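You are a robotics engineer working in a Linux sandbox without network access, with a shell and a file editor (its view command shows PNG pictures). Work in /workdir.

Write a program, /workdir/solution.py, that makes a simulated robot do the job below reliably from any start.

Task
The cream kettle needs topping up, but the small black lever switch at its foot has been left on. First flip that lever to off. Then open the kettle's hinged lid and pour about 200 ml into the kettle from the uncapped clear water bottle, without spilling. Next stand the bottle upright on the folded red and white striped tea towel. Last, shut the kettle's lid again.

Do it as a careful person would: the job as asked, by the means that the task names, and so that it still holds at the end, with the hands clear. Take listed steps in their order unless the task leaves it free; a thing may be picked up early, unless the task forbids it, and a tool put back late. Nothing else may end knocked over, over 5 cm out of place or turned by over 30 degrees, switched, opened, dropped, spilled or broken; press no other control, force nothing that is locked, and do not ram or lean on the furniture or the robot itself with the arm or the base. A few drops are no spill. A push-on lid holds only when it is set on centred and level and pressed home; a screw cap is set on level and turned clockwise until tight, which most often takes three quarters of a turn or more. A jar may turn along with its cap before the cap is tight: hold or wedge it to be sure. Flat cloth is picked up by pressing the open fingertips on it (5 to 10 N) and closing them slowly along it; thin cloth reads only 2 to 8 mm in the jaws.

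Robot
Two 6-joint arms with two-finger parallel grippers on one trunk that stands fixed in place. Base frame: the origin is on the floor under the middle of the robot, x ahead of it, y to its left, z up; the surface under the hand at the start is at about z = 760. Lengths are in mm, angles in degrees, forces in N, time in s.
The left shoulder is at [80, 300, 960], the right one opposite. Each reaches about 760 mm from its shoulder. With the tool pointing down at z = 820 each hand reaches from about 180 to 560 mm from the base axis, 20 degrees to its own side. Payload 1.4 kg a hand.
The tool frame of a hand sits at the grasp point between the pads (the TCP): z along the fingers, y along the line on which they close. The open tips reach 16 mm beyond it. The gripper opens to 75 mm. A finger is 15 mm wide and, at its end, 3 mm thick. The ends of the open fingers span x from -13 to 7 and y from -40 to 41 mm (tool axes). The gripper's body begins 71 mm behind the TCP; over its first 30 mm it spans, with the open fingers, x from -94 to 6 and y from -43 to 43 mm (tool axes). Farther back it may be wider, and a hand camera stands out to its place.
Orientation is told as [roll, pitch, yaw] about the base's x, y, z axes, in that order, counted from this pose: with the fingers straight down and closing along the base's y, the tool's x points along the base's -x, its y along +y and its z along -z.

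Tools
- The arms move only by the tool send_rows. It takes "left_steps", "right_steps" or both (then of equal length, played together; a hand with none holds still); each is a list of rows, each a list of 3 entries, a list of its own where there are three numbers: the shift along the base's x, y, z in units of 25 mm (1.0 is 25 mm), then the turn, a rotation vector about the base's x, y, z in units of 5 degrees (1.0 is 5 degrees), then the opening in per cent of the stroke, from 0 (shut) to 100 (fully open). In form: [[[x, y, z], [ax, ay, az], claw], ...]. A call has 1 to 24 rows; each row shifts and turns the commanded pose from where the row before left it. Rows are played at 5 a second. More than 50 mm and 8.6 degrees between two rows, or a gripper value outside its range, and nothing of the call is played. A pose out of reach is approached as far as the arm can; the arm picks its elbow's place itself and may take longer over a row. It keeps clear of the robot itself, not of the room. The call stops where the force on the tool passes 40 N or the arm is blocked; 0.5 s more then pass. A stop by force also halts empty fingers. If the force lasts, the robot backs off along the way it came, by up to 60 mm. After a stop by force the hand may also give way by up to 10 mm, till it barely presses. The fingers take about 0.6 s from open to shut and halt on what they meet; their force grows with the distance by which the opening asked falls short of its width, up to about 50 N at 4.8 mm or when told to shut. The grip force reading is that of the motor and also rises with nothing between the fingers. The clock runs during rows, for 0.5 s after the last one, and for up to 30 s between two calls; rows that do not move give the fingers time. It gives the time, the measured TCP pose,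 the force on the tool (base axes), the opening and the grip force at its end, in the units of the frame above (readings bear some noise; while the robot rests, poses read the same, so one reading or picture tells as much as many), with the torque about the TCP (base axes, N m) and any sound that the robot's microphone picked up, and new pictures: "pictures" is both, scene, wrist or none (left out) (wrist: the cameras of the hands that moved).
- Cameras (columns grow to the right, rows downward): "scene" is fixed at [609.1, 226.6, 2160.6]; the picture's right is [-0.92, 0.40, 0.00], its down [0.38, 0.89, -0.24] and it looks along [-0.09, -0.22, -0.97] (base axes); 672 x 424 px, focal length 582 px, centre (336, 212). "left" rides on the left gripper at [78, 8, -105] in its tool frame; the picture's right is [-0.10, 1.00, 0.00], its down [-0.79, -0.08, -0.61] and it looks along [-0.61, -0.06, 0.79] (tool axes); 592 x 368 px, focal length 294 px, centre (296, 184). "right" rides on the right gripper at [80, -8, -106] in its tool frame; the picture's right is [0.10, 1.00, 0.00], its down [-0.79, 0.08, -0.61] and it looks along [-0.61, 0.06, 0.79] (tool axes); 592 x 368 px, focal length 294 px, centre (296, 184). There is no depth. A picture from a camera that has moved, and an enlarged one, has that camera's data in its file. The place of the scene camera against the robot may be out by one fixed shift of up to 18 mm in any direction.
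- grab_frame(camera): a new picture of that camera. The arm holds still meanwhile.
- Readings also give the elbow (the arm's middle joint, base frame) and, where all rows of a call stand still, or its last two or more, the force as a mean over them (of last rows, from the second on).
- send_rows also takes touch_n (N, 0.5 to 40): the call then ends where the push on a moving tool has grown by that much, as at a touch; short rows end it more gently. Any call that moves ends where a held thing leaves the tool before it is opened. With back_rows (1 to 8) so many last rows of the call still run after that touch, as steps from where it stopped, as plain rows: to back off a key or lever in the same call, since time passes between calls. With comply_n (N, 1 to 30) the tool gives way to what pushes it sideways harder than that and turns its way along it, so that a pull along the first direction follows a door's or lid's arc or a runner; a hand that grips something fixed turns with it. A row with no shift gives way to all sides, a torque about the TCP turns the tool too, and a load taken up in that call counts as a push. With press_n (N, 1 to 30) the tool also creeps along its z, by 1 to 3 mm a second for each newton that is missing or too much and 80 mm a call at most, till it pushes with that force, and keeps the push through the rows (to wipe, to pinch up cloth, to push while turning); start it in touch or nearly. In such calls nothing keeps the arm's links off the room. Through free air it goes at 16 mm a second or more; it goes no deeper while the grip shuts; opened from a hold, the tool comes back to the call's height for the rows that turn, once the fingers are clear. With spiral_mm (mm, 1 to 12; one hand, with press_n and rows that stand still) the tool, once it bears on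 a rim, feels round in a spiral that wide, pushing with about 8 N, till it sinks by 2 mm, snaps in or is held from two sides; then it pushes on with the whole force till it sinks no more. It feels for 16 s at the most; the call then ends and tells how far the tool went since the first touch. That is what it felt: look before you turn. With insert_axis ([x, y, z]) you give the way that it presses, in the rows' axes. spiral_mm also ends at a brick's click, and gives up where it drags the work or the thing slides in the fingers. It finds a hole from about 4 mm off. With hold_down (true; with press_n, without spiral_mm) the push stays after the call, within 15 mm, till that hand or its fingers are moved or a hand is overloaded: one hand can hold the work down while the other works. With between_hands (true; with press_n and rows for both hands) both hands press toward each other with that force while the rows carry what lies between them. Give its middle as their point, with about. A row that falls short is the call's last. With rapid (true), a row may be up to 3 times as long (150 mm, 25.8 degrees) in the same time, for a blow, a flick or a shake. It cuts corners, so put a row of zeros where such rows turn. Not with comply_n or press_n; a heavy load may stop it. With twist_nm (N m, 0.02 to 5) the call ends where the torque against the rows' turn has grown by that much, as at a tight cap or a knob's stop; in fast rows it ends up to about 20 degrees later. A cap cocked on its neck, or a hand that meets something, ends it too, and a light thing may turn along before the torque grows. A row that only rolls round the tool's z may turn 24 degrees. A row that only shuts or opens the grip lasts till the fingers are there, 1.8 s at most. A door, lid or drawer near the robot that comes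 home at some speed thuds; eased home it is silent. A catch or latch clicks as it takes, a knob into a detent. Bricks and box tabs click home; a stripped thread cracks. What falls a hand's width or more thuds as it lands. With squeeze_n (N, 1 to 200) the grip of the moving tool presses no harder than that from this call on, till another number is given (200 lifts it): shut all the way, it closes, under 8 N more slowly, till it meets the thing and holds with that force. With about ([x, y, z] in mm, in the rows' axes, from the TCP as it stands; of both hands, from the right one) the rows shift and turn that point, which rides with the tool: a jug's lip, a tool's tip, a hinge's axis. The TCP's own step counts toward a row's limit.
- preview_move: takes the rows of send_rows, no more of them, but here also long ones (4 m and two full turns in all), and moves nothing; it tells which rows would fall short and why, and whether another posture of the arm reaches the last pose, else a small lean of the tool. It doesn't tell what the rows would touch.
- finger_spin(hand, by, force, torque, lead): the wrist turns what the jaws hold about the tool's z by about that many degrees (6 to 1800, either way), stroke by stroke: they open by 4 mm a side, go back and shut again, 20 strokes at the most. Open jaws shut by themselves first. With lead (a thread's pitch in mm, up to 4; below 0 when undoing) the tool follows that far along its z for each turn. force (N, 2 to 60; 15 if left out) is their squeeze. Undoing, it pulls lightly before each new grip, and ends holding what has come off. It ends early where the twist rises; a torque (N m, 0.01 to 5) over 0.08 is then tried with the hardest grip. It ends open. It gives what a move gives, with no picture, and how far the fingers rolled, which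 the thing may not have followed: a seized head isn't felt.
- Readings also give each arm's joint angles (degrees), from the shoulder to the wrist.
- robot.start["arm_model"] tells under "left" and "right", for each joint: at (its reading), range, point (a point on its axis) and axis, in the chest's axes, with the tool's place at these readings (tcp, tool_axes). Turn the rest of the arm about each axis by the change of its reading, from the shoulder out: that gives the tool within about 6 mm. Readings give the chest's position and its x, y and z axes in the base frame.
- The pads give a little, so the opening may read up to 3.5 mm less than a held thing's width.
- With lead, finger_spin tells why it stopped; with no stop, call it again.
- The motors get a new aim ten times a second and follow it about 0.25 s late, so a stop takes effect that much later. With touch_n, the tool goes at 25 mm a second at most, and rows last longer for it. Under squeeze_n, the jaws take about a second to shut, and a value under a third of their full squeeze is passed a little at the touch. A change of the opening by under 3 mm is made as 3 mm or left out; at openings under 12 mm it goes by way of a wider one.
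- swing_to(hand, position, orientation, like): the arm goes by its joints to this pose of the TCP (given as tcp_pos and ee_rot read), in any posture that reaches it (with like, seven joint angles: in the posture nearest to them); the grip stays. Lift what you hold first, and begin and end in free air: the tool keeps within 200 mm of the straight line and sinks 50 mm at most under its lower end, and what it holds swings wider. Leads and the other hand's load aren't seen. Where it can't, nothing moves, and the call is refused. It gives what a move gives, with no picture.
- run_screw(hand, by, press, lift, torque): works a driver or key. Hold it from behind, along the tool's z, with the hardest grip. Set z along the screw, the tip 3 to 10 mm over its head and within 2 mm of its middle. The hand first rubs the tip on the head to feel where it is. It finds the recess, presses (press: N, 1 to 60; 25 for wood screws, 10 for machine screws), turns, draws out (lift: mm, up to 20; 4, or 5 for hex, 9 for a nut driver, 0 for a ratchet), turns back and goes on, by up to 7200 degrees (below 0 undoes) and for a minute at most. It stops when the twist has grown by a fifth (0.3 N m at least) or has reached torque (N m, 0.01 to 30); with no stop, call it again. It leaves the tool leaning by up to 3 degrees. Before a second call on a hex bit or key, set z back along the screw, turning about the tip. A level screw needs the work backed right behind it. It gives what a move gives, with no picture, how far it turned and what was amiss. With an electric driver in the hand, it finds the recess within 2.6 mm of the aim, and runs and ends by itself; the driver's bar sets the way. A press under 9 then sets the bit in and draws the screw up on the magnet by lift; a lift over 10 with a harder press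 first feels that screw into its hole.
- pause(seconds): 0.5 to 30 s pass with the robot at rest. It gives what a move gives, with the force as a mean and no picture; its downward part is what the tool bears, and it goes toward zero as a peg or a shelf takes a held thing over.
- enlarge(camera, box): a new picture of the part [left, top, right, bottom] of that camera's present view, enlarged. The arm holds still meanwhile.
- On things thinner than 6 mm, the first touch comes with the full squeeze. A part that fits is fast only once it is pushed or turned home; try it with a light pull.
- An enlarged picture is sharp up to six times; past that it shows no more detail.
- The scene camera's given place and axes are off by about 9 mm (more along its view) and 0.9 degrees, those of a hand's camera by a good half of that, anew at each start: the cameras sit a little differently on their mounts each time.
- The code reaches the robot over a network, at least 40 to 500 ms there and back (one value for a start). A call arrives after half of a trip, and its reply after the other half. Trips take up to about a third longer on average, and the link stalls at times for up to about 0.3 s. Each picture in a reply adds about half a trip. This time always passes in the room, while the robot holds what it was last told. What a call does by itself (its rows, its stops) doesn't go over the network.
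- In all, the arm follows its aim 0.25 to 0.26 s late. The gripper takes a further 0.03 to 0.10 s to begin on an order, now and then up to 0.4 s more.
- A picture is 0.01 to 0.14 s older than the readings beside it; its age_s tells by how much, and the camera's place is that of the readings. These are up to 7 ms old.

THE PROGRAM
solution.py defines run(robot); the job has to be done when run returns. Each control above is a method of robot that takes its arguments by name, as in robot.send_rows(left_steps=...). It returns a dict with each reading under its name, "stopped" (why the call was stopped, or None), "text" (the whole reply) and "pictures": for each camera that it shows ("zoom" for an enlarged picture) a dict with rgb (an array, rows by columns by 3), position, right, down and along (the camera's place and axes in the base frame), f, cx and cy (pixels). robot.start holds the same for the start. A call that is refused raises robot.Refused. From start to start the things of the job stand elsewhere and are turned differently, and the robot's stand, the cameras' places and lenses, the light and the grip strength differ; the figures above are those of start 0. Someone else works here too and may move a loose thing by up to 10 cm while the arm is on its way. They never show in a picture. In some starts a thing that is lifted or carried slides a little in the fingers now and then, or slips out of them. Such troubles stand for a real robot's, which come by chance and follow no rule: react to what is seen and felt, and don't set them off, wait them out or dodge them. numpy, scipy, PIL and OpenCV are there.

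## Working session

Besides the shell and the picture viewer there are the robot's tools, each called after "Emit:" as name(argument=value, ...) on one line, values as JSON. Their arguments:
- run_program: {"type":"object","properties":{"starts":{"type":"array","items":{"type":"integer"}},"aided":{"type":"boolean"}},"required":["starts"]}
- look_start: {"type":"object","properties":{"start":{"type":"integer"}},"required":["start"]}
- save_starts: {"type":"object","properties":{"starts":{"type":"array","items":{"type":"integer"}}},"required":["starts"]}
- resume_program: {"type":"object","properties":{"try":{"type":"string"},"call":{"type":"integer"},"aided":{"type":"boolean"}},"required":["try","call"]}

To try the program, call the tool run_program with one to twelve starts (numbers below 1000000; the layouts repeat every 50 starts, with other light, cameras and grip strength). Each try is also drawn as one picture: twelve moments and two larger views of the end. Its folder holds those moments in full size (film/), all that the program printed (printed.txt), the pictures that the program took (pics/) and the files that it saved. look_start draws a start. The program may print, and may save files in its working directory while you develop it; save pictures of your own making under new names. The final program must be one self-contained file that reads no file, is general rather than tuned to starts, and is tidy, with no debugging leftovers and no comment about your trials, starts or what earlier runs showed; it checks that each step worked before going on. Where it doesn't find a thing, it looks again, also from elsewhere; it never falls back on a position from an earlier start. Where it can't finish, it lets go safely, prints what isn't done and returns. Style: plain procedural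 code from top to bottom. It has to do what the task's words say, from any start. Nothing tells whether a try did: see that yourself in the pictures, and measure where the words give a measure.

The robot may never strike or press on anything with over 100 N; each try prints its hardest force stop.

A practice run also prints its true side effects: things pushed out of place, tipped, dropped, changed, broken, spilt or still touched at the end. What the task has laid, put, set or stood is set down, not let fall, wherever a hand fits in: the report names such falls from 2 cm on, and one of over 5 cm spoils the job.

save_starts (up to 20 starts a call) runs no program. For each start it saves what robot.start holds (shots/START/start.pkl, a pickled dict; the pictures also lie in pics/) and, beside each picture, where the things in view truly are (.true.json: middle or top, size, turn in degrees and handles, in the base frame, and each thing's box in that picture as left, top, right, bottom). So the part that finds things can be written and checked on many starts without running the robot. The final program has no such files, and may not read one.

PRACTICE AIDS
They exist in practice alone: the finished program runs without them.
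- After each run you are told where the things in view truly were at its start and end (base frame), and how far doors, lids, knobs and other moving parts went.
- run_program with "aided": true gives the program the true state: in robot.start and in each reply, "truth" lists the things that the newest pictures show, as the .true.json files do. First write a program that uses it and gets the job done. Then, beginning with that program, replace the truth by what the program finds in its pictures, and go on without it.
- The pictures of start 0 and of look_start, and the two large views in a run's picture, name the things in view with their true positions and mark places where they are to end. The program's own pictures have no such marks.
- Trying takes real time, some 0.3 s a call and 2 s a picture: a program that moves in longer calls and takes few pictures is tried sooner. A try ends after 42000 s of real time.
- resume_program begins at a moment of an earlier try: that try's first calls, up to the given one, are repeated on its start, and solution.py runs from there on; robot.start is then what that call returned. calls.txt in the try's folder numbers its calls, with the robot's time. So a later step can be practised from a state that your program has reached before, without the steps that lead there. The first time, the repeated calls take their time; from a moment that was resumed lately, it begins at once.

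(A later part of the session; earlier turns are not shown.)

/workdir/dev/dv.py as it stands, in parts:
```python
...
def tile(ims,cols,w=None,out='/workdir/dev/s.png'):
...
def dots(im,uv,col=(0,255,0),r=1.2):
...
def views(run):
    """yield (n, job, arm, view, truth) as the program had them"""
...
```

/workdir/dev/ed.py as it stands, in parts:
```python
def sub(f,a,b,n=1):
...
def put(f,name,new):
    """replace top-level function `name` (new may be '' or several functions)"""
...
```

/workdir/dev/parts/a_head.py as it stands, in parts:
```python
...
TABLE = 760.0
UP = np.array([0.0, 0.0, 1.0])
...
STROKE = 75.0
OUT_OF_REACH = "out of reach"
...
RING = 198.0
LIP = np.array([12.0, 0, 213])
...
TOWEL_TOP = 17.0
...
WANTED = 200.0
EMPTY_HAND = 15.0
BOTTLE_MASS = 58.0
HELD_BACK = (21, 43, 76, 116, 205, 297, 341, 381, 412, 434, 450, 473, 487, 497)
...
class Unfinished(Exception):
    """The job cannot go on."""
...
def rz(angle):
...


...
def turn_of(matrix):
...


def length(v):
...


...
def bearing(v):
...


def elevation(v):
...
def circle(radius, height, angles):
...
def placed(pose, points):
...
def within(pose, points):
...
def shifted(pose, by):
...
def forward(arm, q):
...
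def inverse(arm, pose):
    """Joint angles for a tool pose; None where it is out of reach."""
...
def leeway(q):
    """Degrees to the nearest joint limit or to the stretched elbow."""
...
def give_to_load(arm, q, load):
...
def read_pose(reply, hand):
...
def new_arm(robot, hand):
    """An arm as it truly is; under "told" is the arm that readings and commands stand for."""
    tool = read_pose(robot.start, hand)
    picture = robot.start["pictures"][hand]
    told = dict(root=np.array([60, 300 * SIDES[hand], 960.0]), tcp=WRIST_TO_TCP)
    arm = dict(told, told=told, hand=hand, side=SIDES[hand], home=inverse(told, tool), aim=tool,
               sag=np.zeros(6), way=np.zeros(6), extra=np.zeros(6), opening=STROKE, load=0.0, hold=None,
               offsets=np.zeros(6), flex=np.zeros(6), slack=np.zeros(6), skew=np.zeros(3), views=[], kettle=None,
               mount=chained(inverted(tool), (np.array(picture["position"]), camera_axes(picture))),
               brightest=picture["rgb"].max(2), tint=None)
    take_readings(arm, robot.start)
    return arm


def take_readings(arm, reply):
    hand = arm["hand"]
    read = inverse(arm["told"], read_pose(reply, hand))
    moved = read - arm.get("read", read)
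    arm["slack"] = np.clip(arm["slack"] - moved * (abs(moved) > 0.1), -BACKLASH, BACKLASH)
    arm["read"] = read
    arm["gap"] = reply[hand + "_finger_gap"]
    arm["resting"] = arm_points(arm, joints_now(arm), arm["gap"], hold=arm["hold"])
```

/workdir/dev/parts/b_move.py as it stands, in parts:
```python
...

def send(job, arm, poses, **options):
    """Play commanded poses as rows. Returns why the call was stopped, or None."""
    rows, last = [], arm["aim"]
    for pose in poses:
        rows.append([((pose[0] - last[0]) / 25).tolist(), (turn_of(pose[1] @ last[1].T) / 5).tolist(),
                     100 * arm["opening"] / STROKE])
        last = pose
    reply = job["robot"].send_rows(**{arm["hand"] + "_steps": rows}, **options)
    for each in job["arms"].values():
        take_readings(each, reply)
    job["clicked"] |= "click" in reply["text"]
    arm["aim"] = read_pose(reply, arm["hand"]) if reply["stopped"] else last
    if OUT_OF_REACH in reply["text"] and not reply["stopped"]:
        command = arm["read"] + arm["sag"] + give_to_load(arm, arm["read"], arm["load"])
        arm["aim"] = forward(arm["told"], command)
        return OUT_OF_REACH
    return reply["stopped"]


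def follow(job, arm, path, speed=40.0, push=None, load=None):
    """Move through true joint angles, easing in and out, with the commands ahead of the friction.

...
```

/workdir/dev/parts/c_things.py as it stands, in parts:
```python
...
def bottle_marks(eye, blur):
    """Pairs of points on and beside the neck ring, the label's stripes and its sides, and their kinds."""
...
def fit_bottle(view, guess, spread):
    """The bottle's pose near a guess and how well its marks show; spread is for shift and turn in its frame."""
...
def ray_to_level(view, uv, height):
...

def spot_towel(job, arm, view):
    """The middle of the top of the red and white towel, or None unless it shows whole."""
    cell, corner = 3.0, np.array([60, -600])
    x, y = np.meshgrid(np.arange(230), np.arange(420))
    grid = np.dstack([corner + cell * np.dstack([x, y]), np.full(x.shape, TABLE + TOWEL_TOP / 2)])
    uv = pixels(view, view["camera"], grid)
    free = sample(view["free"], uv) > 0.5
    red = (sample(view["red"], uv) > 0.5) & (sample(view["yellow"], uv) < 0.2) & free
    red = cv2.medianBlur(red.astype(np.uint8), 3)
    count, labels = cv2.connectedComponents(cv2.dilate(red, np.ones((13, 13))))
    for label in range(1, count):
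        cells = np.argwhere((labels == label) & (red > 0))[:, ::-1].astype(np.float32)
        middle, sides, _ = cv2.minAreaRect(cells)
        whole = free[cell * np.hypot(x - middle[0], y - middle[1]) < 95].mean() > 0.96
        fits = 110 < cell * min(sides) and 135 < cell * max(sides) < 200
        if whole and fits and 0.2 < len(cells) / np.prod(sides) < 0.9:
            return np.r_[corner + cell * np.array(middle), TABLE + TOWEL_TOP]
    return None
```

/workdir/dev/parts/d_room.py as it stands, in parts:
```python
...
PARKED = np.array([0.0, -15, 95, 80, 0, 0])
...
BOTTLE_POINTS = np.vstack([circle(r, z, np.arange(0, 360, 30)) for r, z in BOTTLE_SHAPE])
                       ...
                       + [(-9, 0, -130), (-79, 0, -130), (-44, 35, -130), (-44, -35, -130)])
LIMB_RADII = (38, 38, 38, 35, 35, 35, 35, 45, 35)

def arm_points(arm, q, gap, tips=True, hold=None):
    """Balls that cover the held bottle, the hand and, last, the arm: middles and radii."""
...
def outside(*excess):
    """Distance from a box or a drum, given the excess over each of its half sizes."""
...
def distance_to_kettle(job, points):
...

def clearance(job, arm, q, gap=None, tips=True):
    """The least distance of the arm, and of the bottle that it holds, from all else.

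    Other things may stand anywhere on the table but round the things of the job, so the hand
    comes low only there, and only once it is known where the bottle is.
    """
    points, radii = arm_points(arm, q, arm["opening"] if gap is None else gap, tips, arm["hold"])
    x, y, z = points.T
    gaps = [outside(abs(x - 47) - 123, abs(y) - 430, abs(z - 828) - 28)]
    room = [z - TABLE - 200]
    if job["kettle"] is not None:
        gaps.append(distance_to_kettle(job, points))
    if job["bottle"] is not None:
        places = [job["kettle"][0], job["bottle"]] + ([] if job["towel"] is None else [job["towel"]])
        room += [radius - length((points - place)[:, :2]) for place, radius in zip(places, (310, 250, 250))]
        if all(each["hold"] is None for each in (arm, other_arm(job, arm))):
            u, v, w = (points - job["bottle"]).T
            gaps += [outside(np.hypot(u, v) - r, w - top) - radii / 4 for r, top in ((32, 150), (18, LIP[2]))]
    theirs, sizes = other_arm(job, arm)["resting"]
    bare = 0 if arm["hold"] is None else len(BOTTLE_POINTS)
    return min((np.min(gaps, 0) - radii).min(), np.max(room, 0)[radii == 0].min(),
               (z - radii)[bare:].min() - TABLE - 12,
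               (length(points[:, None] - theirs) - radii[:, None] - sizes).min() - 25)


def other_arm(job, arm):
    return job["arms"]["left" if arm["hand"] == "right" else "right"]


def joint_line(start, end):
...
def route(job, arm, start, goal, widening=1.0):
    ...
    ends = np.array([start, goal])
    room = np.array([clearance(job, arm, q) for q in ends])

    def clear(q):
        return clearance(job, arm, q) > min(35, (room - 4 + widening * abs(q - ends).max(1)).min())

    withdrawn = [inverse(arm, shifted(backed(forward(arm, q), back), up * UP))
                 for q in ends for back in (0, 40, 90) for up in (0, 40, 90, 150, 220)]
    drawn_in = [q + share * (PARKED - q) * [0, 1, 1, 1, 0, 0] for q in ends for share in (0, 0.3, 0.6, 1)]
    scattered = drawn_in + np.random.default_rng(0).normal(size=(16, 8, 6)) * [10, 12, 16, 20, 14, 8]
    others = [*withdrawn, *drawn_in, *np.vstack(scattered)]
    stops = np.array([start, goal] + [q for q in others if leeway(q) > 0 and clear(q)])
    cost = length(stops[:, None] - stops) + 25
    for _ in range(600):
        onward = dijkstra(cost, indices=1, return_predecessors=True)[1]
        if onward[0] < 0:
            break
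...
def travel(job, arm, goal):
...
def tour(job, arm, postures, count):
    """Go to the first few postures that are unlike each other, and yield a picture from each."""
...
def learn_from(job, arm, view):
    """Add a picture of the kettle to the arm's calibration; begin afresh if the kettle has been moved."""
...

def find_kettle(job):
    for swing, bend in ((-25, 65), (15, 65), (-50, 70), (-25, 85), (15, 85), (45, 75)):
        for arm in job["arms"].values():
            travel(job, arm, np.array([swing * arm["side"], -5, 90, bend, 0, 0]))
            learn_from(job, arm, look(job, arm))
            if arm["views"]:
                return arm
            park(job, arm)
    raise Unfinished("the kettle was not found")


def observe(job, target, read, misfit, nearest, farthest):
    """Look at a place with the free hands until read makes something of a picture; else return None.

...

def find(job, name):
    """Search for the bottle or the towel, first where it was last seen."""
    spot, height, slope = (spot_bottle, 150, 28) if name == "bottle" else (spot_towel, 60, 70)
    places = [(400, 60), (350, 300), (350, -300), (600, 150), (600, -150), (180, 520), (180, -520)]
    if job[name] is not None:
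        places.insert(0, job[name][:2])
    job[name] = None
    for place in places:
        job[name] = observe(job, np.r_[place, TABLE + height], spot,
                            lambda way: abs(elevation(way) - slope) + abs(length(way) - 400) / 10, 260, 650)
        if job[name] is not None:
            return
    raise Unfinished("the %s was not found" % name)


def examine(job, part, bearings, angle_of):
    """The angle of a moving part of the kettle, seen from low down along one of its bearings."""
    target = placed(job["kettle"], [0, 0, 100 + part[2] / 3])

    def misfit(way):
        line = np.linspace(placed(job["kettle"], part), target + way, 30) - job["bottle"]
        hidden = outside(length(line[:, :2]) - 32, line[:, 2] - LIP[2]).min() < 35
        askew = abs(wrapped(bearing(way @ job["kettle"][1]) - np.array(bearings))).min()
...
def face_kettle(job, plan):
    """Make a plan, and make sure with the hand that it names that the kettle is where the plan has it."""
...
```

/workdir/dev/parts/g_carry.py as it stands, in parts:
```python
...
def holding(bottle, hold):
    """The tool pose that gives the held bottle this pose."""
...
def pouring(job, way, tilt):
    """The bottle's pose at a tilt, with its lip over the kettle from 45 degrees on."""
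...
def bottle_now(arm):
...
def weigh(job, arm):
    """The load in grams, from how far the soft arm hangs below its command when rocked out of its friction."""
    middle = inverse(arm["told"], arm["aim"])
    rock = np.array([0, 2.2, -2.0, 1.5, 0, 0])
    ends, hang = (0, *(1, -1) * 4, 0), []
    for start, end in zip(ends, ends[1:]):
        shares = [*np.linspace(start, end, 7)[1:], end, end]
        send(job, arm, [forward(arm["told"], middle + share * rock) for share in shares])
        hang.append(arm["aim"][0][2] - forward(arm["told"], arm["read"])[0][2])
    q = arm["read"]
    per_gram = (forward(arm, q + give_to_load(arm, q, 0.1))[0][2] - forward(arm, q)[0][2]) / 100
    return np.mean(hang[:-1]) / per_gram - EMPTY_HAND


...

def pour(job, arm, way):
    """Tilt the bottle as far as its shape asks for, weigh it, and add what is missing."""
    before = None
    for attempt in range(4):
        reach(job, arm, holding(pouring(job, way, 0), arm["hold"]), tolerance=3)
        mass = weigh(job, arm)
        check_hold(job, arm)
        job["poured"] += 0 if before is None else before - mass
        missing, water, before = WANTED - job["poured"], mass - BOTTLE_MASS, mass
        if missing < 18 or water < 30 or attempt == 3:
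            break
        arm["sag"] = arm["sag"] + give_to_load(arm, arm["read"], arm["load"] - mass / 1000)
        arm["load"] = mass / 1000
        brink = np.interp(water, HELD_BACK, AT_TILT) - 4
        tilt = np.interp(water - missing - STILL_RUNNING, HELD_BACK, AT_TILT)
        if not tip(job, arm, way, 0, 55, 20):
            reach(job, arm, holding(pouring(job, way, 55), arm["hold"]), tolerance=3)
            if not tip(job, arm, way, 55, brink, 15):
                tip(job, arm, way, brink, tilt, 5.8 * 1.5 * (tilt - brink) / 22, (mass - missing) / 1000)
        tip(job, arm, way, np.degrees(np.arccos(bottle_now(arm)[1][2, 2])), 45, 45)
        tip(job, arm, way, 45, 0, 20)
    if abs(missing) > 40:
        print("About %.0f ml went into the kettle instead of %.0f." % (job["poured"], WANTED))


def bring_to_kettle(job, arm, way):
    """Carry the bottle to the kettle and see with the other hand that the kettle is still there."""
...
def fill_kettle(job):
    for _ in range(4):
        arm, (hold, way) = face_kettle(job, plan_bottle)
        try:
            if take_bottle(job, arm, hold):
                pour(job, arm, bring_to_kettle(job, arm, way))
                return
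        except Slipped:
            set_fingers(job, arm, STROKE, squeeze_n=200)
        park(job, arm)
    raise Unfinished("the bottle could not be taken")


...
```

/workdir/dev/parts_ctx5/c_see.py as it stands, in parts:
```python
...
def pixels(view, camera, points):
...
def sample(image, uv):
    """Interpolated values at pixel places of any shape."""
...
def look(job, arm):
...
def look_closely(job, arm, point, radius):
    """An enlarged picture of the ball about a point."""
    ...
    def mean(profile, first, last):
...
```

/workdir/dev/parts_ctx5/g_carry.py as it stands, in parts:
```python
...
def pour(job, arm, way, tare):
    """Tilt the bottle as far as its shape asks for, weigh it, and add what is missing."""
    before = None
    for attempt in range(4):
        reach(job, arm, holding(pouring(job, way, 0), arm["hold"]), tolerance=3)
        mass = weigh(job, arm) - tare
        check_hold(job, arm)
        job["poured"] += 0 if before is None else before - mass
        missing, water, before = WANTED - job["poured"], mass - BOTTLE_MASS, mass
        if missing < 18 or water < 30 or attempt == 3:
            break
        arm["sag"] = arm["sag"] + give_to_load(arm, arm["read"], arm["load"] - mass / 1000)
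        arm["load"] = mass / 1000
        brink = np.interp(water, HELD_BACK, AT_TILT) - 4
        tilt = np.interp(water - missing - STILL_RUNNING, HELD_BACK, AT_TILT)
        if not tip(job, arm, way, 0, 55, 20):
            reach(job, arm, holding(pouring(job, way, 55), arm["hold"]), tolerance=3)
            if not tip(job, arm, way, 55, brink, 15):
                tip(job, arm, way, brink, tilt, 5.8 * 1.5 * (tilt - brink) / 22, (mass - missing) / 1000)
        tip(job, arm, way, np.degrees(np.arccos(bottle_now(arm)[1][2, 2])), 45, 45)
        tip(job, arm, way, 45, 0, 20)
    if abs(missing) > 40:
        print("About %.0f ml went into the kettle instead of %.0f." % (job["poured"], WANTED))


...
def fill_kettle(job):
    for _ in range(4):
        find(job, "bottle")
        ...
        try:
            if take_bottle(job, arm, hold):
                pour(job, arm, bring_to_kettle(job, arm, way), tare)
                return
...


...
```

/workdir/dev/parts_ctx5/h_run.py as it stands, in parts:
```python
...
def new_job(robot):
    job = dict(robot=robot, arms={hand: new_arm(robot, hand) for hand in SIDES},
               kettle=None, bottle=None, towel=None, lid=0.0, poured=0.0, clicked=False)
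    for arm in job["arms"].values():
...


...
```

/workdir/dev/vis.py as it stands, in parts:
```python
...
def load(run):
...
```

```bash
cd /workdir/dev && export OMP_NUM_THREADS=1 && python3 - <<'E'
from ed import *
# --- towel / bottle detection with hints
put('c_things.py','spot_towel','''
def spot_towel(job, arm, view):
    """The middle of the top of the red and white towel, or None. A part of it leaves a hint."""
    cell, corner = 3.0, np.array([60, -600])
    x, y = np.meshgrid(np.arange(230), np.arange(420))
    grid = np.dstack([corner + cell * np.dstack([x, y]), np.full(x.shape, TABLE + TOWEL_TOP / 2)])
    uv = pixels(view, view["camera"], grid)
    red = (sample(view["red"], uv) > 0.5) & (sample(view["yellow"], uv) < 0.2) & (sample(view["free"], uv) > 0.5)
    red = cv2.medianBlur(red.astype(np.uint8), 3)
    count, labels = cv2.connectedComponents(cv2.dilate(red, np.ones((13, 13))))
    for label in range(1, count):
        cells = np.argwhere((labels == label) & (red > 0))[:, ::-1].astype(np.float32)
        middle, sides, _ = cv2.minAreaRect(cells)
        if 90 < cell * max(sides) < 200 and 0.2 < len(cells) / (np.prod(sides) + 1) < 0.85:
            place = corner + cell * np.array(middle)
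            if cell * min(sides) > 118 and cell * max(sides) > 148:
                return np.r_[place, TABLE + TOWEL_TOP]
            job["hints"].append(place)
    return None
''')
put('c_things.py','spot_bottle','''
def level_at(job, place):
    """The height of what a bottle stands on there."""
    on_towel = job["towel"] is not None and length(place[:2] - job["towel"][:2]) < 80
    return TABLE + TOWEL_TOP * on_towel


def spot_bottle(job, arm, view):
    """The foot of a standing bottle that shows its yellow neck ring and, enlarged, its label; or None.

    A ring alone leaves a hint.
    """
    gold = ((view["yellow"] > 0.33) & (view["red"] > -0.05) & (view["free"] > 0)).astype(np.uint8)
    likely = []
    for left, top, wide, high, _ in cv2.connectedComponentsWithStats(cv2.dilate(gold, np.ones((3, 3))))[2][1:]:
        middle = np.array([left + wide / 2, top + high / 2])
        level = level_at(job, ray_to_level(view, middle, TABLE + TOWEL_TOP + RING))
        neck = ray_to_level(view, middle, level + RING)
        size = max(wide, high) * within(view["camera"], neck)[2] / view["f"]
        if 15 < size < 55 and 60 < neck[0] < 850 and abs(neck[1]) < 750:
            guess = neck - RING * UP, rz(bearing(neck - view["camera"][0]))
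            likely.append((*fit_bottle(view, guess, [20, 6, 3, 0.5, 0.5, 0]), level))
            job["hints"].append(neck[:2])
    for pose, shown, level in sorted(likely, key=lambda entry: -entry[1][:3].sum())[:2]:
        if shown[0] > 0.1:
            close = look_closely(job, arm, pose[0] + 130 * UP, 100)
            pose, shown = fit_bottle(close, pose, [15, 4, 3, 0.5, 0.5, 0])
            if shown[0] > 0.3 and shown[1] > 0.13 and shown[1] + shown[2] > 0.22 and shown[3] > 0.25:
                return np.r_[pose[0][:2], level]
    return None
''')
put('d_room.py','find','''
def find(job, name):
    """Search for the bottle or the towel: where it was last seen, where most hints agree, and all round."""
    spot, height, slope = (spot_bottle, 160, 28) if name == "bottle" else (spot_towel, 40, 70)
    places = [(400, 150), (380, -120), (350, 380), (600, 150), (400, -300), (600, -150), (180, 520), (180, -520)]
    if job[name] is not None:
        places.insert(0, job[name][:2])
    job.update({name: None, "hints": []})
    tried = [(0, 0)]
    for place in places:
        for _ in range(2):
            tried.append(place)
            job[name] = observe(job, np.r_[place, TABLE + height], spot,
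                                lambda way: abs(elevation(way) - slope) + abs(length(way) - 380) / 8, 250, 650)
            if job[name] is not None:
                return
            hints = np.array([hint for hint in job["hints"] if length(hint - tried).min() > 40])
            if len(hints) == 0:
                break
            place = hints[(length(hints[:, None] - hints) < 30).sum(1).argmax()]
    raise Unfinished("the %s was not found" % name)
''')
sub('h_run.py','towel=None, lid=0.0, poured=0.0, clicked=False)','towel=None, hints=[], lid=0.0, poured=0.0, clicked=False)')
# --- walls
sub('d_room.py','LIMB_RADII = (','''COMPASS = circle(1, 0, np.arange(0, 360, 15))
STAND = list(itertools.product((-76, 170), (-430, 430), [0]))
LIMB_RADII = (''')
put('d_room.py','clearance','''
def clearance(job, arm, q, gap=None, tips=True):
    """The least distance of the arm, and of the bottle that it holds, from all else.

    Walls may stand anywhere beyond the hull of the robot at its start and the things of the job.
    Other things may stand anywhere on the table but round those things, so the hand comes low
    only there, and only once it is known where the bottle is.
    """
    points, radii = arm_points(arm, q, arm["opening"] if gap is None else gap, tips, arm["hold"])
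    x, y, z = points.T
    gaps = [outside(abs(x - 47) - 123, abs(y) - 430, abs(z - 828) - 28)]
    things = []
    if job["kettle"] is not None:
        gaps.append(distance_to_kettle(job, points))
        things = [(job["kettle"][0], 310)] + [(job[name], 250) for name in ("bottle", "towel") if job[name] is not None]
    walls = np.max([job["extent"]] + [COMPASS @ place + radius - 50 for place, radius in things], 0)
    gaps.append(50 + (walls - points @ COMPASS.T).min(1))
    room = [z - TABLE - 200]
    if job["bottle"] is not None:
        room += [radius - length((points - place)[:, :2]) for place, radius in things]
        if all(each["hold"] is None for each in (arm, other_arm(job, arm))):
            u, v, w = (points - job["bottle"]).T
            gaps += [outside(np.hypot(u, v) - r, w - top) - radii / 4 for r, top in ((32, 150), (18, LIP[2]))]
    theirs, sizes = other_arm(job, arm)["resting"]
    bare = 0 if arm["hold"] is None else len(BOTTLE_POINTS)
    return min((np.min(gaps, 0) - radii).min(), np.max(room, 0)[radii == 0].min(),
               (z - radii)[bare:].min() - TABLE - 12,
               (length(points[:, None] - theirs) - radii[:, None] - sizes).min() - 25)
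''')
sub('h_run.py','''    for arm in job["arms"].values():
        new_view''','''    job["extent"] = (np.vstack([STAND] + [arm["resting"][0] for arm in job["arms"].values()]) @ COMPASS.T).max(0)
    for arm in job["arms"].values():
        new_view''')
put('d_room.py','park','''
def parked(arm):
    return np.r_[arm["home"][0], PARKED[1:]]


def park(job, arm):
    """Draw the arm in. If its command is not known for sure, set that anew to where the arm is."""
    travel(job, arm, parked(arm))
    if arm["adrift"]:
        arm.update(aim=forward(arm["told"], arm["read"]), sag=np.zeros(6), adrift=False)
        take_readings(arm, job["robot"].swing_to(hand=arm["hand"], **arm["stance"]))
''')
sub('d_room.py','drawn_in = [q + share * (PARKED - q)','drawn_in = [q + share * (PARKED - q)')
sub('a_head.py','''    arm["gap"] = reply[hand + "_finger_gap"]
''','''    arm["gap"] = reply[hand + "_finger_gap"]
    arm["stance"] = dict(position=reply[hand + "_tcp_pos"], orientation=reply[hand + "_ee_rot"],
                         like=reply[hand + "_joint angles"])
''')
sub('a_head.py','opening=STROKE, load=0.0, hold=None,','opening=STROKE, load=0.0, hold=None,\n               adrift=True,')
put('b_move.py','send','''
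def send(job, arm, poses, **options):
    """Play commanded poses as rows. Returns why the call was stopped, or None."""
    rows, last = [], arm["aim"]
    for pose in poses:
        rows.append([((pose[0] - last[0]) / 25).tolist(), (turn_of(pose[1] @ last[1].T) / 5).tolist(),
                     100 * arm["opening"] / STROKE])
        last = pose
    reply = job["robot"].send_rows(**{arm["hand"] + "_steps": rows}, **options)
    for each in job["arms"].values():
        take_readings(each, reply)
    job["clicked"] |= "click" in reply["text"]
    arm["aim"] = read_pose(reply, arm["hand"]) if reply["stopped"] else last
    if OUT_OF_REACH in reply["text"] and not reply["stopped"]:
        arm["adrift"] = True
        command = forward(arm["told"], arm["read"] + arm["sag"] + give_to_load(arm, arm["read"], arm["load"]))
        if length(command[0] - last[0]) > 25:
            arm["aim"] = command
        return OUT_OF_REACH
    return reply["stopped"]
''')
put('d_room.py','find_kettle','''
def find_kettle(job):
    for bend, (swing, aside) in itertools.product((65, 85), ((25, 0), (0, 20), (50, 0), (0, 55))):
        for arm in job["arms"].values():
            posture = np.array([parked(arm)[0] - swing * arm["side"], -5, 90, bend, aside * arm["side"], 0])
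            if clearance(job, arm, posture) > 30:
                travel(job, arm, posture)
                learn_from(job, arm, look(job, arm))
                if arm["views"]:
                    return arm
                park(job, arm)
    raise Unfinished("the kettle was not found")
''')
# --- tare
sub('g_carry.py','return np.mean(hang[:-1]) / per_gram - EMPTY_HAND','return np.mean(hang[:-1]) / per_gram')
sub('a_head.py','EMPTY_HAND = 15.0\n','')
sub('g_carry.py','def pour(job, arm, way):','''def weigh_empty(job, arm, pose):
    """What the empty hand seems to weigh, as near above a pose as there is room."""
    postures = [inverse(arm, shifted(pose, up * UP)) for up in (0, 50, 100, 150)]
    next(tour(job, arm, [q for q in postures if leeway(q) > 6 and clearance(job, arm, q) > 45], 1), None)
    return weigh(job, arm)


def pour(job, arm, way, tare):''')
sub('g_carry.py','mass = weigh(job, arm)\n','mass = weigh(job, arm) - tare\n')
sub('g_carry.py','''        arm, (hold, way) = face_kettle(job, plan_bottle)
''','''        arm, (hold, way) = face_kettle(job, plan_bottle)
        tare = weigh_empty(job, arm, holding(pouring(job, way, 0), hold))
''')
sub('g_carry.py','bring_to_kettle(job, arm, way))','bring_to_kettle(job, arm, way), tare)')
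E
sed -n '/^def pour(/,/^def bring/p' parts/g_carry.py; grep -n "set_down\|sight_bottle\|MOVED" ../runs/025_start4/out.txt | tail; python3 t49.py 025_start4 left 252 263 | grep -v allow
```

```text
def pour(job, arm, way, tare):
    """Tilt the bottle as far as its shape asks for, weigh it, and add what is missing."""
    before = None
    for attempt in range(4):
        reach(job, arm, holding(pouring(job, way, 0), arm["hold"]), tolerance=3)
        mass = weigh(job, arm) - tare
        check_hold(job, arm)
        job["poured"] += 0 if before is None else before - mass
        missing, water, before = WANTED - job["poured"], mass - BOTTLE_MASS, mass
        if missing < 18 or water < 30 or attempt == 3:
            break
        arm["sag"] = arm["sag"] + give_to_load(arm, arm["read"], arm["load"] - mass / 1000)
        arm["load"] = mass / 1000
        brink = np.interp(water, HELD_BACK, AT_TILT) - 4
        tilt = np.interp(water - missing - STILL_RUNNING, HELD_BACK, AT_TILT)
        if not tip(job, arm, way, 0, 55, 20):
            reach(job, arm, holding(pouring(job, way, 55), arm["hold"]), tolerance=3)
            if not tip(job, arm, way, 55, brink, 15):
                tip(job, arm, way, brink, tilt, 5.8 * 1.5 * (tilt - brink) / 22, (mass - missing) / 1000)
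        tip(job, arm, way, np.degrees(np.arccos(bottle_now(arm)[1][2, 2])), 45, 45)
        tip(job, arm, way, 45, 0, 20)
    if abs(missing) > 40:
        print("About %.0f ml went into the kettle instead of %.0f." % (job["poured"], WANTED))


def bring_to_kettle(job, arm, way):
36:192-193   471 sight_bottle True Berr [0.7 7.3 4.8] tilt 0.0/0
37:195-196   474 sight_bottle True Berr [1.7 8.8 4.8] tilt 0.0/0
38:198-199   478 sight_bottle True Berr [1.7 8.2 5.1] tilt 0.0/0
55:   MOVED 260 water bottle [348.0, -77.0, 885.0] [349.0, -85.0, 884.0] 3
56:251-262   625 set_down [356.6 -56.2 789.1] foot [351.3 -66.6 777. ]
57:262-263   625 sight_bottle False Berr [ 9.6 34.8 12.6] tilt 0.0/0
```

```bash
cd /workdir/dev && export OMP_NUM_THREADS=1 && sed -n 32,60p ../runs/025_start4/out.txt | cut -c1-170; python3 - <<'E'
import pickle
L=pickle.load(open('/workdir/runs/025_start4/log.pkl','rb'))
for i in range(251,265):
    n,k,r=L[i]; h='left' if 'left_steps' in k else 'right'
    b=[t for t in r.get('truth',[]) if t['name']=='water bottle']
    print(i,n,h,len(k.get(h+'_steps',[])),r.get(h+'_tcp_pos'),r.get(h+'_ee_rot'),r.get(h+'_ft_force'),r.get(h+'_finger_gap'),[(t['centre'],t['tilt']) for t in b])
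E
```

```text
134-175   431 open_lid =====
175-186   456 find bottle [378.7 257.1 760. ] true [381.0, 254.0, 866.0]
186-186   456 plan_bottle ('right', array([86.5,  0. , 27.5]), array([302.6,  90. ,  75. ]))
186-188   464 sight_kettle right [30. 23. 89. 24. -5. 10.] Kerr [ 0.8  2.1 -0.2] -0.3 tilt 0
192-193   471 sight_bottle True Berr [0.7 7.3 4.8] tilt 0.0/0
195-196   474 sight_bottle True Berr [1.7 8.8 4.8] tilt 0.0/0
198-199   478 sight_bottle True Berr [1.7 8.2 5.1] tilt 0.0/0
200-201   483 set_fingers (56.7, 16.0)
201-202   484 set_fingers (56.7, 16.4)
205-206   496 check_hold [84.9 -1.2 30.6] [-52.9   0.1 -21.9] Berr [3.8 1.2 1.6] tilt 3.3/2 gap 56.7
204-209   504 bring_to_kettle [302.6  90.   75. ] Kerr [ 0.8  2.1 -0.2] -0.3 tilt 0
212-221   530 weigh 432
221-222   530 check_hold [84.3 -1.2 31.3] [-52.8   0.  -22.4] Berr [2.6 1.6 1.2] tilt 0.4/2 gap 56.7
222-224   536 tip 0.0->55.0 is 54.3 lip [ 24.2  11.9 307.4] None real 5
228-229   545 tip 55.0->75.4 is 75.0 lip [ 24.2  14.3 305.1] None real 56
229-230   551 tip 75.4->89.7 is 89.8 lip [ 25.9  15.8 285.2] None real 521
230-231   554 tip 89.8->45.0 is 44.9 lip [ 23.8  10.3 318.6] None real 242
231-232   559 tip 45.0->0.0 is 1.0 lip [108.3  71.4 372.1] None real 10
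234-243   582 weigh 232
243-244   582 check_hold [84.3 -1.2 31.3] [-52.8   0.  -22.4] Berr [9.8 4.6 6.8] tilt 1.2/4 gap 55.4
175-244   582 fill_kettle =====
244-251   602 find towel [351.3 -66.6 777. ] true [355.0, -71.0, 768.0]
253-254   608 check_hold [84.3 -1.2 31.3] [-52.8   0.  -22.4] Berr [ 4.9 16.1 10.6] tilt 1.2/6 gap 55.1
   MOVED 260 water bottle [348.0, -77.0, 885.0] [349.0, -85.0, 884.0] 3
251-262   625 set_down [356.6 -56.2 789.1] foot [351.3 -66.6 777. ]
262-263   625 sight_bottle False Berr [ 9.6 34.8 12.6] tilt 0.0/0
   ! 399 send_rows stopped in row 5 (right hand): the arm was blocked; the commanded pose is now the measured one ['the right forearm leant on something, up to 13 N', 'st
   ! 400 send_rows None ['stops so far: 1']
   ! 401 send_rows None ['stops so far: 1']
251 send_rows left 16 [284.6, 345.3, 1079.3] [-1.2, -21.7, 14.4] [0.1, -0.8, -1.6] 75.1 [([563.0, 109.0, 1002.0], 4)]
252 send_rows right 13 [458.0, 23.2, 949.5] [8.5, -67.7, 45.3] [4.3, 4.0, -2.4] 55.1 [([450.0, 8.0, 948.0], 6)]
253 send_rows right 13 [342.5, -68.1, 905.2] [8.4, -66.8, 67.2] [0.2, 1.0, -4.2] 55.1 [([342.0, -85.0, 907.0], 6)]
254 grab_frame right 0 None None None None [([342.0, -85.0, 907.0], 6)]
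255 send_rows right 6 [348.3, -64.8, 884.2] [6.2, -68.0, 69.3] [0.5, -1.6, 1.1] 55.1 [([348.0, -82.0, 886.0], 5)]
256 send_rows right 2 [347.6, -64.9, 883.0] [5.9, -68.5, 69.4] [0.6, -0.1, 0.6] 55.1 [([348.0, -82.0, 885.0], 5)]
257 send_rows right 7 [348.0, -59.4, 883.2] [3.8, -70.8, 73.2] [-2.0, -1.2, 5.2] 55.1 [([349.0, -77.0, 885.0], 8)]
258 send_rows right 7 [348.0, -59.9, 882.4] [3.5, -70.7, 73.4] [-2.2, -1.1, 6.2] 55.1 [([349.0, -76.0, 885.0], 8)]
259 send_rows right 7 [346.9, -59.1, 883.5] [3.0, -71.2, 74.3] [-0.4, 0.4, 2.6] 55.1 [([348.0, -77.0, 885.0], 8)]
260 send_rows right 4 [346.5, -59.6, 881.8] [3.5, -71.1, 73.7] [-0.7, -0.9, 2.6] 75.1 [([349.0, -85.0, 884.0], 3)]
261 send_rows right 7 [341.3, -90.4, 882.2] [7.4, -67.5, 68.3] [3.6, 0.7, -4.3] 75.1 [([347.0, -91.0, 883.0], 0)]
262 send_rows right 10 [334.7, -127.3, 897.0] [6.8, -67.5, 68.3] [0.5, 1.0, -3.0] 75.1 [([347.0, -91.0, 883.0], 0)]
263 grab_frame right 0 None None None None [([347.0, -91.0, 883.0], 0)]
264 send_rows right 3 [335.3, -127.3, 936.7] [6.4, -67.5, 68.8] [-0.1, 1.4, -3.1] 75.1 [([347.0, -91.0, 883.0], 0)]
```

```bash
cd /workdir/dev && export OMP_NUM_THREADS=1 && cat > t52.py <<'E'
from dv import *
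np.set_printoptions(precision=2)
ims=[]
for run in ['025_start4','025_start37','025_start47','025_start43','025_start20','025_start21','024_start12','024_start26']:
    for n,job,arm,v,T in views(run):
        if arm['hold'] is None or v['f']>330: continue
        b=T['water bottle']; out=[]
        for sp in ([3,1.5,8,.3,3,0],[4,2,10,.5,5,0]):
            p,sh=fit_bottle(v,bottle_now(arm),sp)
            out.append(f"{sh} {(placed(p,[0,0,106.5])-b['centre']).round()} t{np.degrees(np.arccos(min(1,p[1][2,2]))):.0f}/{b['tilt']}")
        print(run[9:],n,*out)
        if run=='025_start4':
            im=label(v,n); on=bottle_marks(within(p,v['camera'][0]),1)[0]; dots(im,pixels(v,v['camera'],placed(p,on))); ims.append(im)
tile(ims,2,700)
E
python3 t52.py
```

```text
4 206 [0.   0.44 0.36 0.14] [4. 1. 2.] t3/2 [0.   0.43 0.38 0.14] [4. 1. 2.] t4/2
4 222 [0.   0.43 0.4  0.17] [3. 2. 1.] t0/2 [0.   0.43 0.4  0.17] [3. 2. 1.] t0/2
4 244 [ 0.    0.54 -0.    0.59] [10.  6.  2.] t3/4 [ 0.    0.55 -0.    0.59] [10.  6.  2.] t4/4
4 254 [ 0.    0.52 -0.01  0.97] [ 3. 12.  1.] t5/6 [ 0.    0.53 -0.    0.96] [ 3. 13.  0.] t5/6
37 216 [0.   0.27 0.42 0.01] [ 3. -1.  0.] t2/4 [0.   0.33 0.37 0.17] [2. 1. 1.] t5/4
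37 234 [0.   0.36 0.39 0.17] [1. 2. 1.] t3/2 [0.   0.35 0.34 0.17] [ 2. -3.  2.] t5/2
37 252 [0.   0.44 0.43 0.34] [2. 2. 1.] t0/1 [0.   0.44 0.45 0.33] [3. 2. 2.] t1/1
37 260 [0.   0.39 0.55 0.2 ] [-1.  4.  1.] t0/1 [0.   0.39 0.54 0.21] [-1.  4.  1.] t0/1
47 205 [0.   0.34 0.62 0.18] [ 4.  2. -2.] t3/2 [0.   0.36 0.6  0.18] [ 4.  2. -1.] t5/2
47 219 [0.   0.41 0.62 0.17] [ 2.  4. -1.] t1/1 [0.   0.41 0.62 0.13] [ 2.  5. -1.] t1/1
47 236 [0.   0.4  0.6  0.19] [ 4.  3. -0.] t1/2 [0.   0.4  0.6  0.18] [ 4.  3. -0.] t1/2
47 244 [0.   0.34 0.63 0.18] [-1.  5.  4.] t1/3 [0.   0.34 0.58 0.18] [2. 5. 5.] t2/3
43 220 [0.   0.33 0.27 0.09] [-1.  3.  5.] t3/2 [0.   0.34 0.26 0.12] [-1.  4.  5.] t4/2
43 235 [0.   0.36 0.26 0.07] [-2.  4.  6.] t0/1 [0.   0.35 0.25 0.07] [-2.  4.  6.] t0/1
43 254 [0.   0.38 0.29 0.09] [-2.  4.  7.] t2/2 [0.   0.36 0.28 0.11] [-2.  4.  6.] t1/2
43 273 [0.   0.4  0.27 0.1 ] [-2.  4.  6.] t1/3 [0.   0.4  0.27 0.1 ] [-2.  4.  6.] t1/3
43 293 [0.   0.41 0.32 0.25] [-2.  4.  6.] t2/4 [0.   0.42 0.32 0.25] [-2.  4.  6.] t2/4
43 303 [0.   0.41 0.54 0.38] [-5.  3.  2.] t1/3 [0.   0.41 0.53 0.37] [-5.  3.  2.] t1/3
20 193 [0.   0.26 0.33 0.15] [7. 0. 3.] t3/1 [0.   0.27 0.36 0.16] [ 7. -0.  4.] t4/1
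20 210 [0.   0.28 0.36 0.15] [6. 0. 4.] t1/2 [0.   0.28 0.33 0.17] [ 6. -0.  4.] t2/2
20 227 [0.   0.27 0.36 0.17] [5. 0. 4.] t2/1 [0.   0.27 0.37 0.15] [5. 1. 4.] t2/1
20 233 [0.   0.28 0.34 0.28] [1. 6. 0.] t1/3 [0.   0.3  0.41 0.14] [ 4.  5. -0.] t2/3
21 193 [0.   0.38 0.26 0.18] [ 5. -0.  4.] t2/1 [0.   0.38 0.26 0.18] [ 5. -0.  5.] t3/1
21 209 [0.   0.39 0.24 0.17] [3. 1. 5.] t0/2 [0.   0.38 0.3  0.18] [3. 1. 5.] t2/2
21 227 [0.   0.41 0.26 0.17] [ 4. -0.  3.] t1/2 [0.   0.4  0.25 0.17] [ 4. -0.  3.] t1/2
21 234 [0.   0.39 0.27 0.17] [4. 3. 2.] t0/3 [0.   0.39 0.26 0.18] [4. 3. 2.] t0/3
12 250 [0.   0.39 0.18 0.12] [ 3. -1.  2.] t4/2 [0.   0.46 0.   0.2 ] [ 7. -6.  3.] t3/2
12 264 [0.   0.4  0.22 0.09] [ 3. -0.  3.] t1/2 [0.   0.4  0.23 0.09] [ 2. -0.  3.] t1/2
12 283 [0.   0.42 0.23 0.09] [ 2. -0.  3.] t2/1 [0.   0.42 0.24 0.09] [ 2. -0.  4.] t3/1
12 289 [0.   0.32 0.16 0.17] [ 3. -1.  6.] t2/2 [0.   0.52 0.18 0.08] [-3. -2.  4.] t2/2
26 244 [ 0.    0.34 -0.04  0.52] [15.  2.  2.] t1/2 [0.   0.31 0.29 0.21] [ 8. -0.  3.] t3/2
26 259 [0.   0.31 0.3  0.19] [ 8. -0.  4.] t3/1 [0.   0.31 0.31 0.2 ] [ 8. -0.  4.] t3/1
26 278 [0.   0.4  0.32 0.15] [8. 0. 4.] t2/0 [0.   0.45 0.01 0.44] [16.  2.  3.] t2/0
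26 286 [0.   0.41 0.33 0.45] [5. 6. 2.] t2/3 [0.   0.41 0.33 0.46] [5. 7. 2.] t3/3
```

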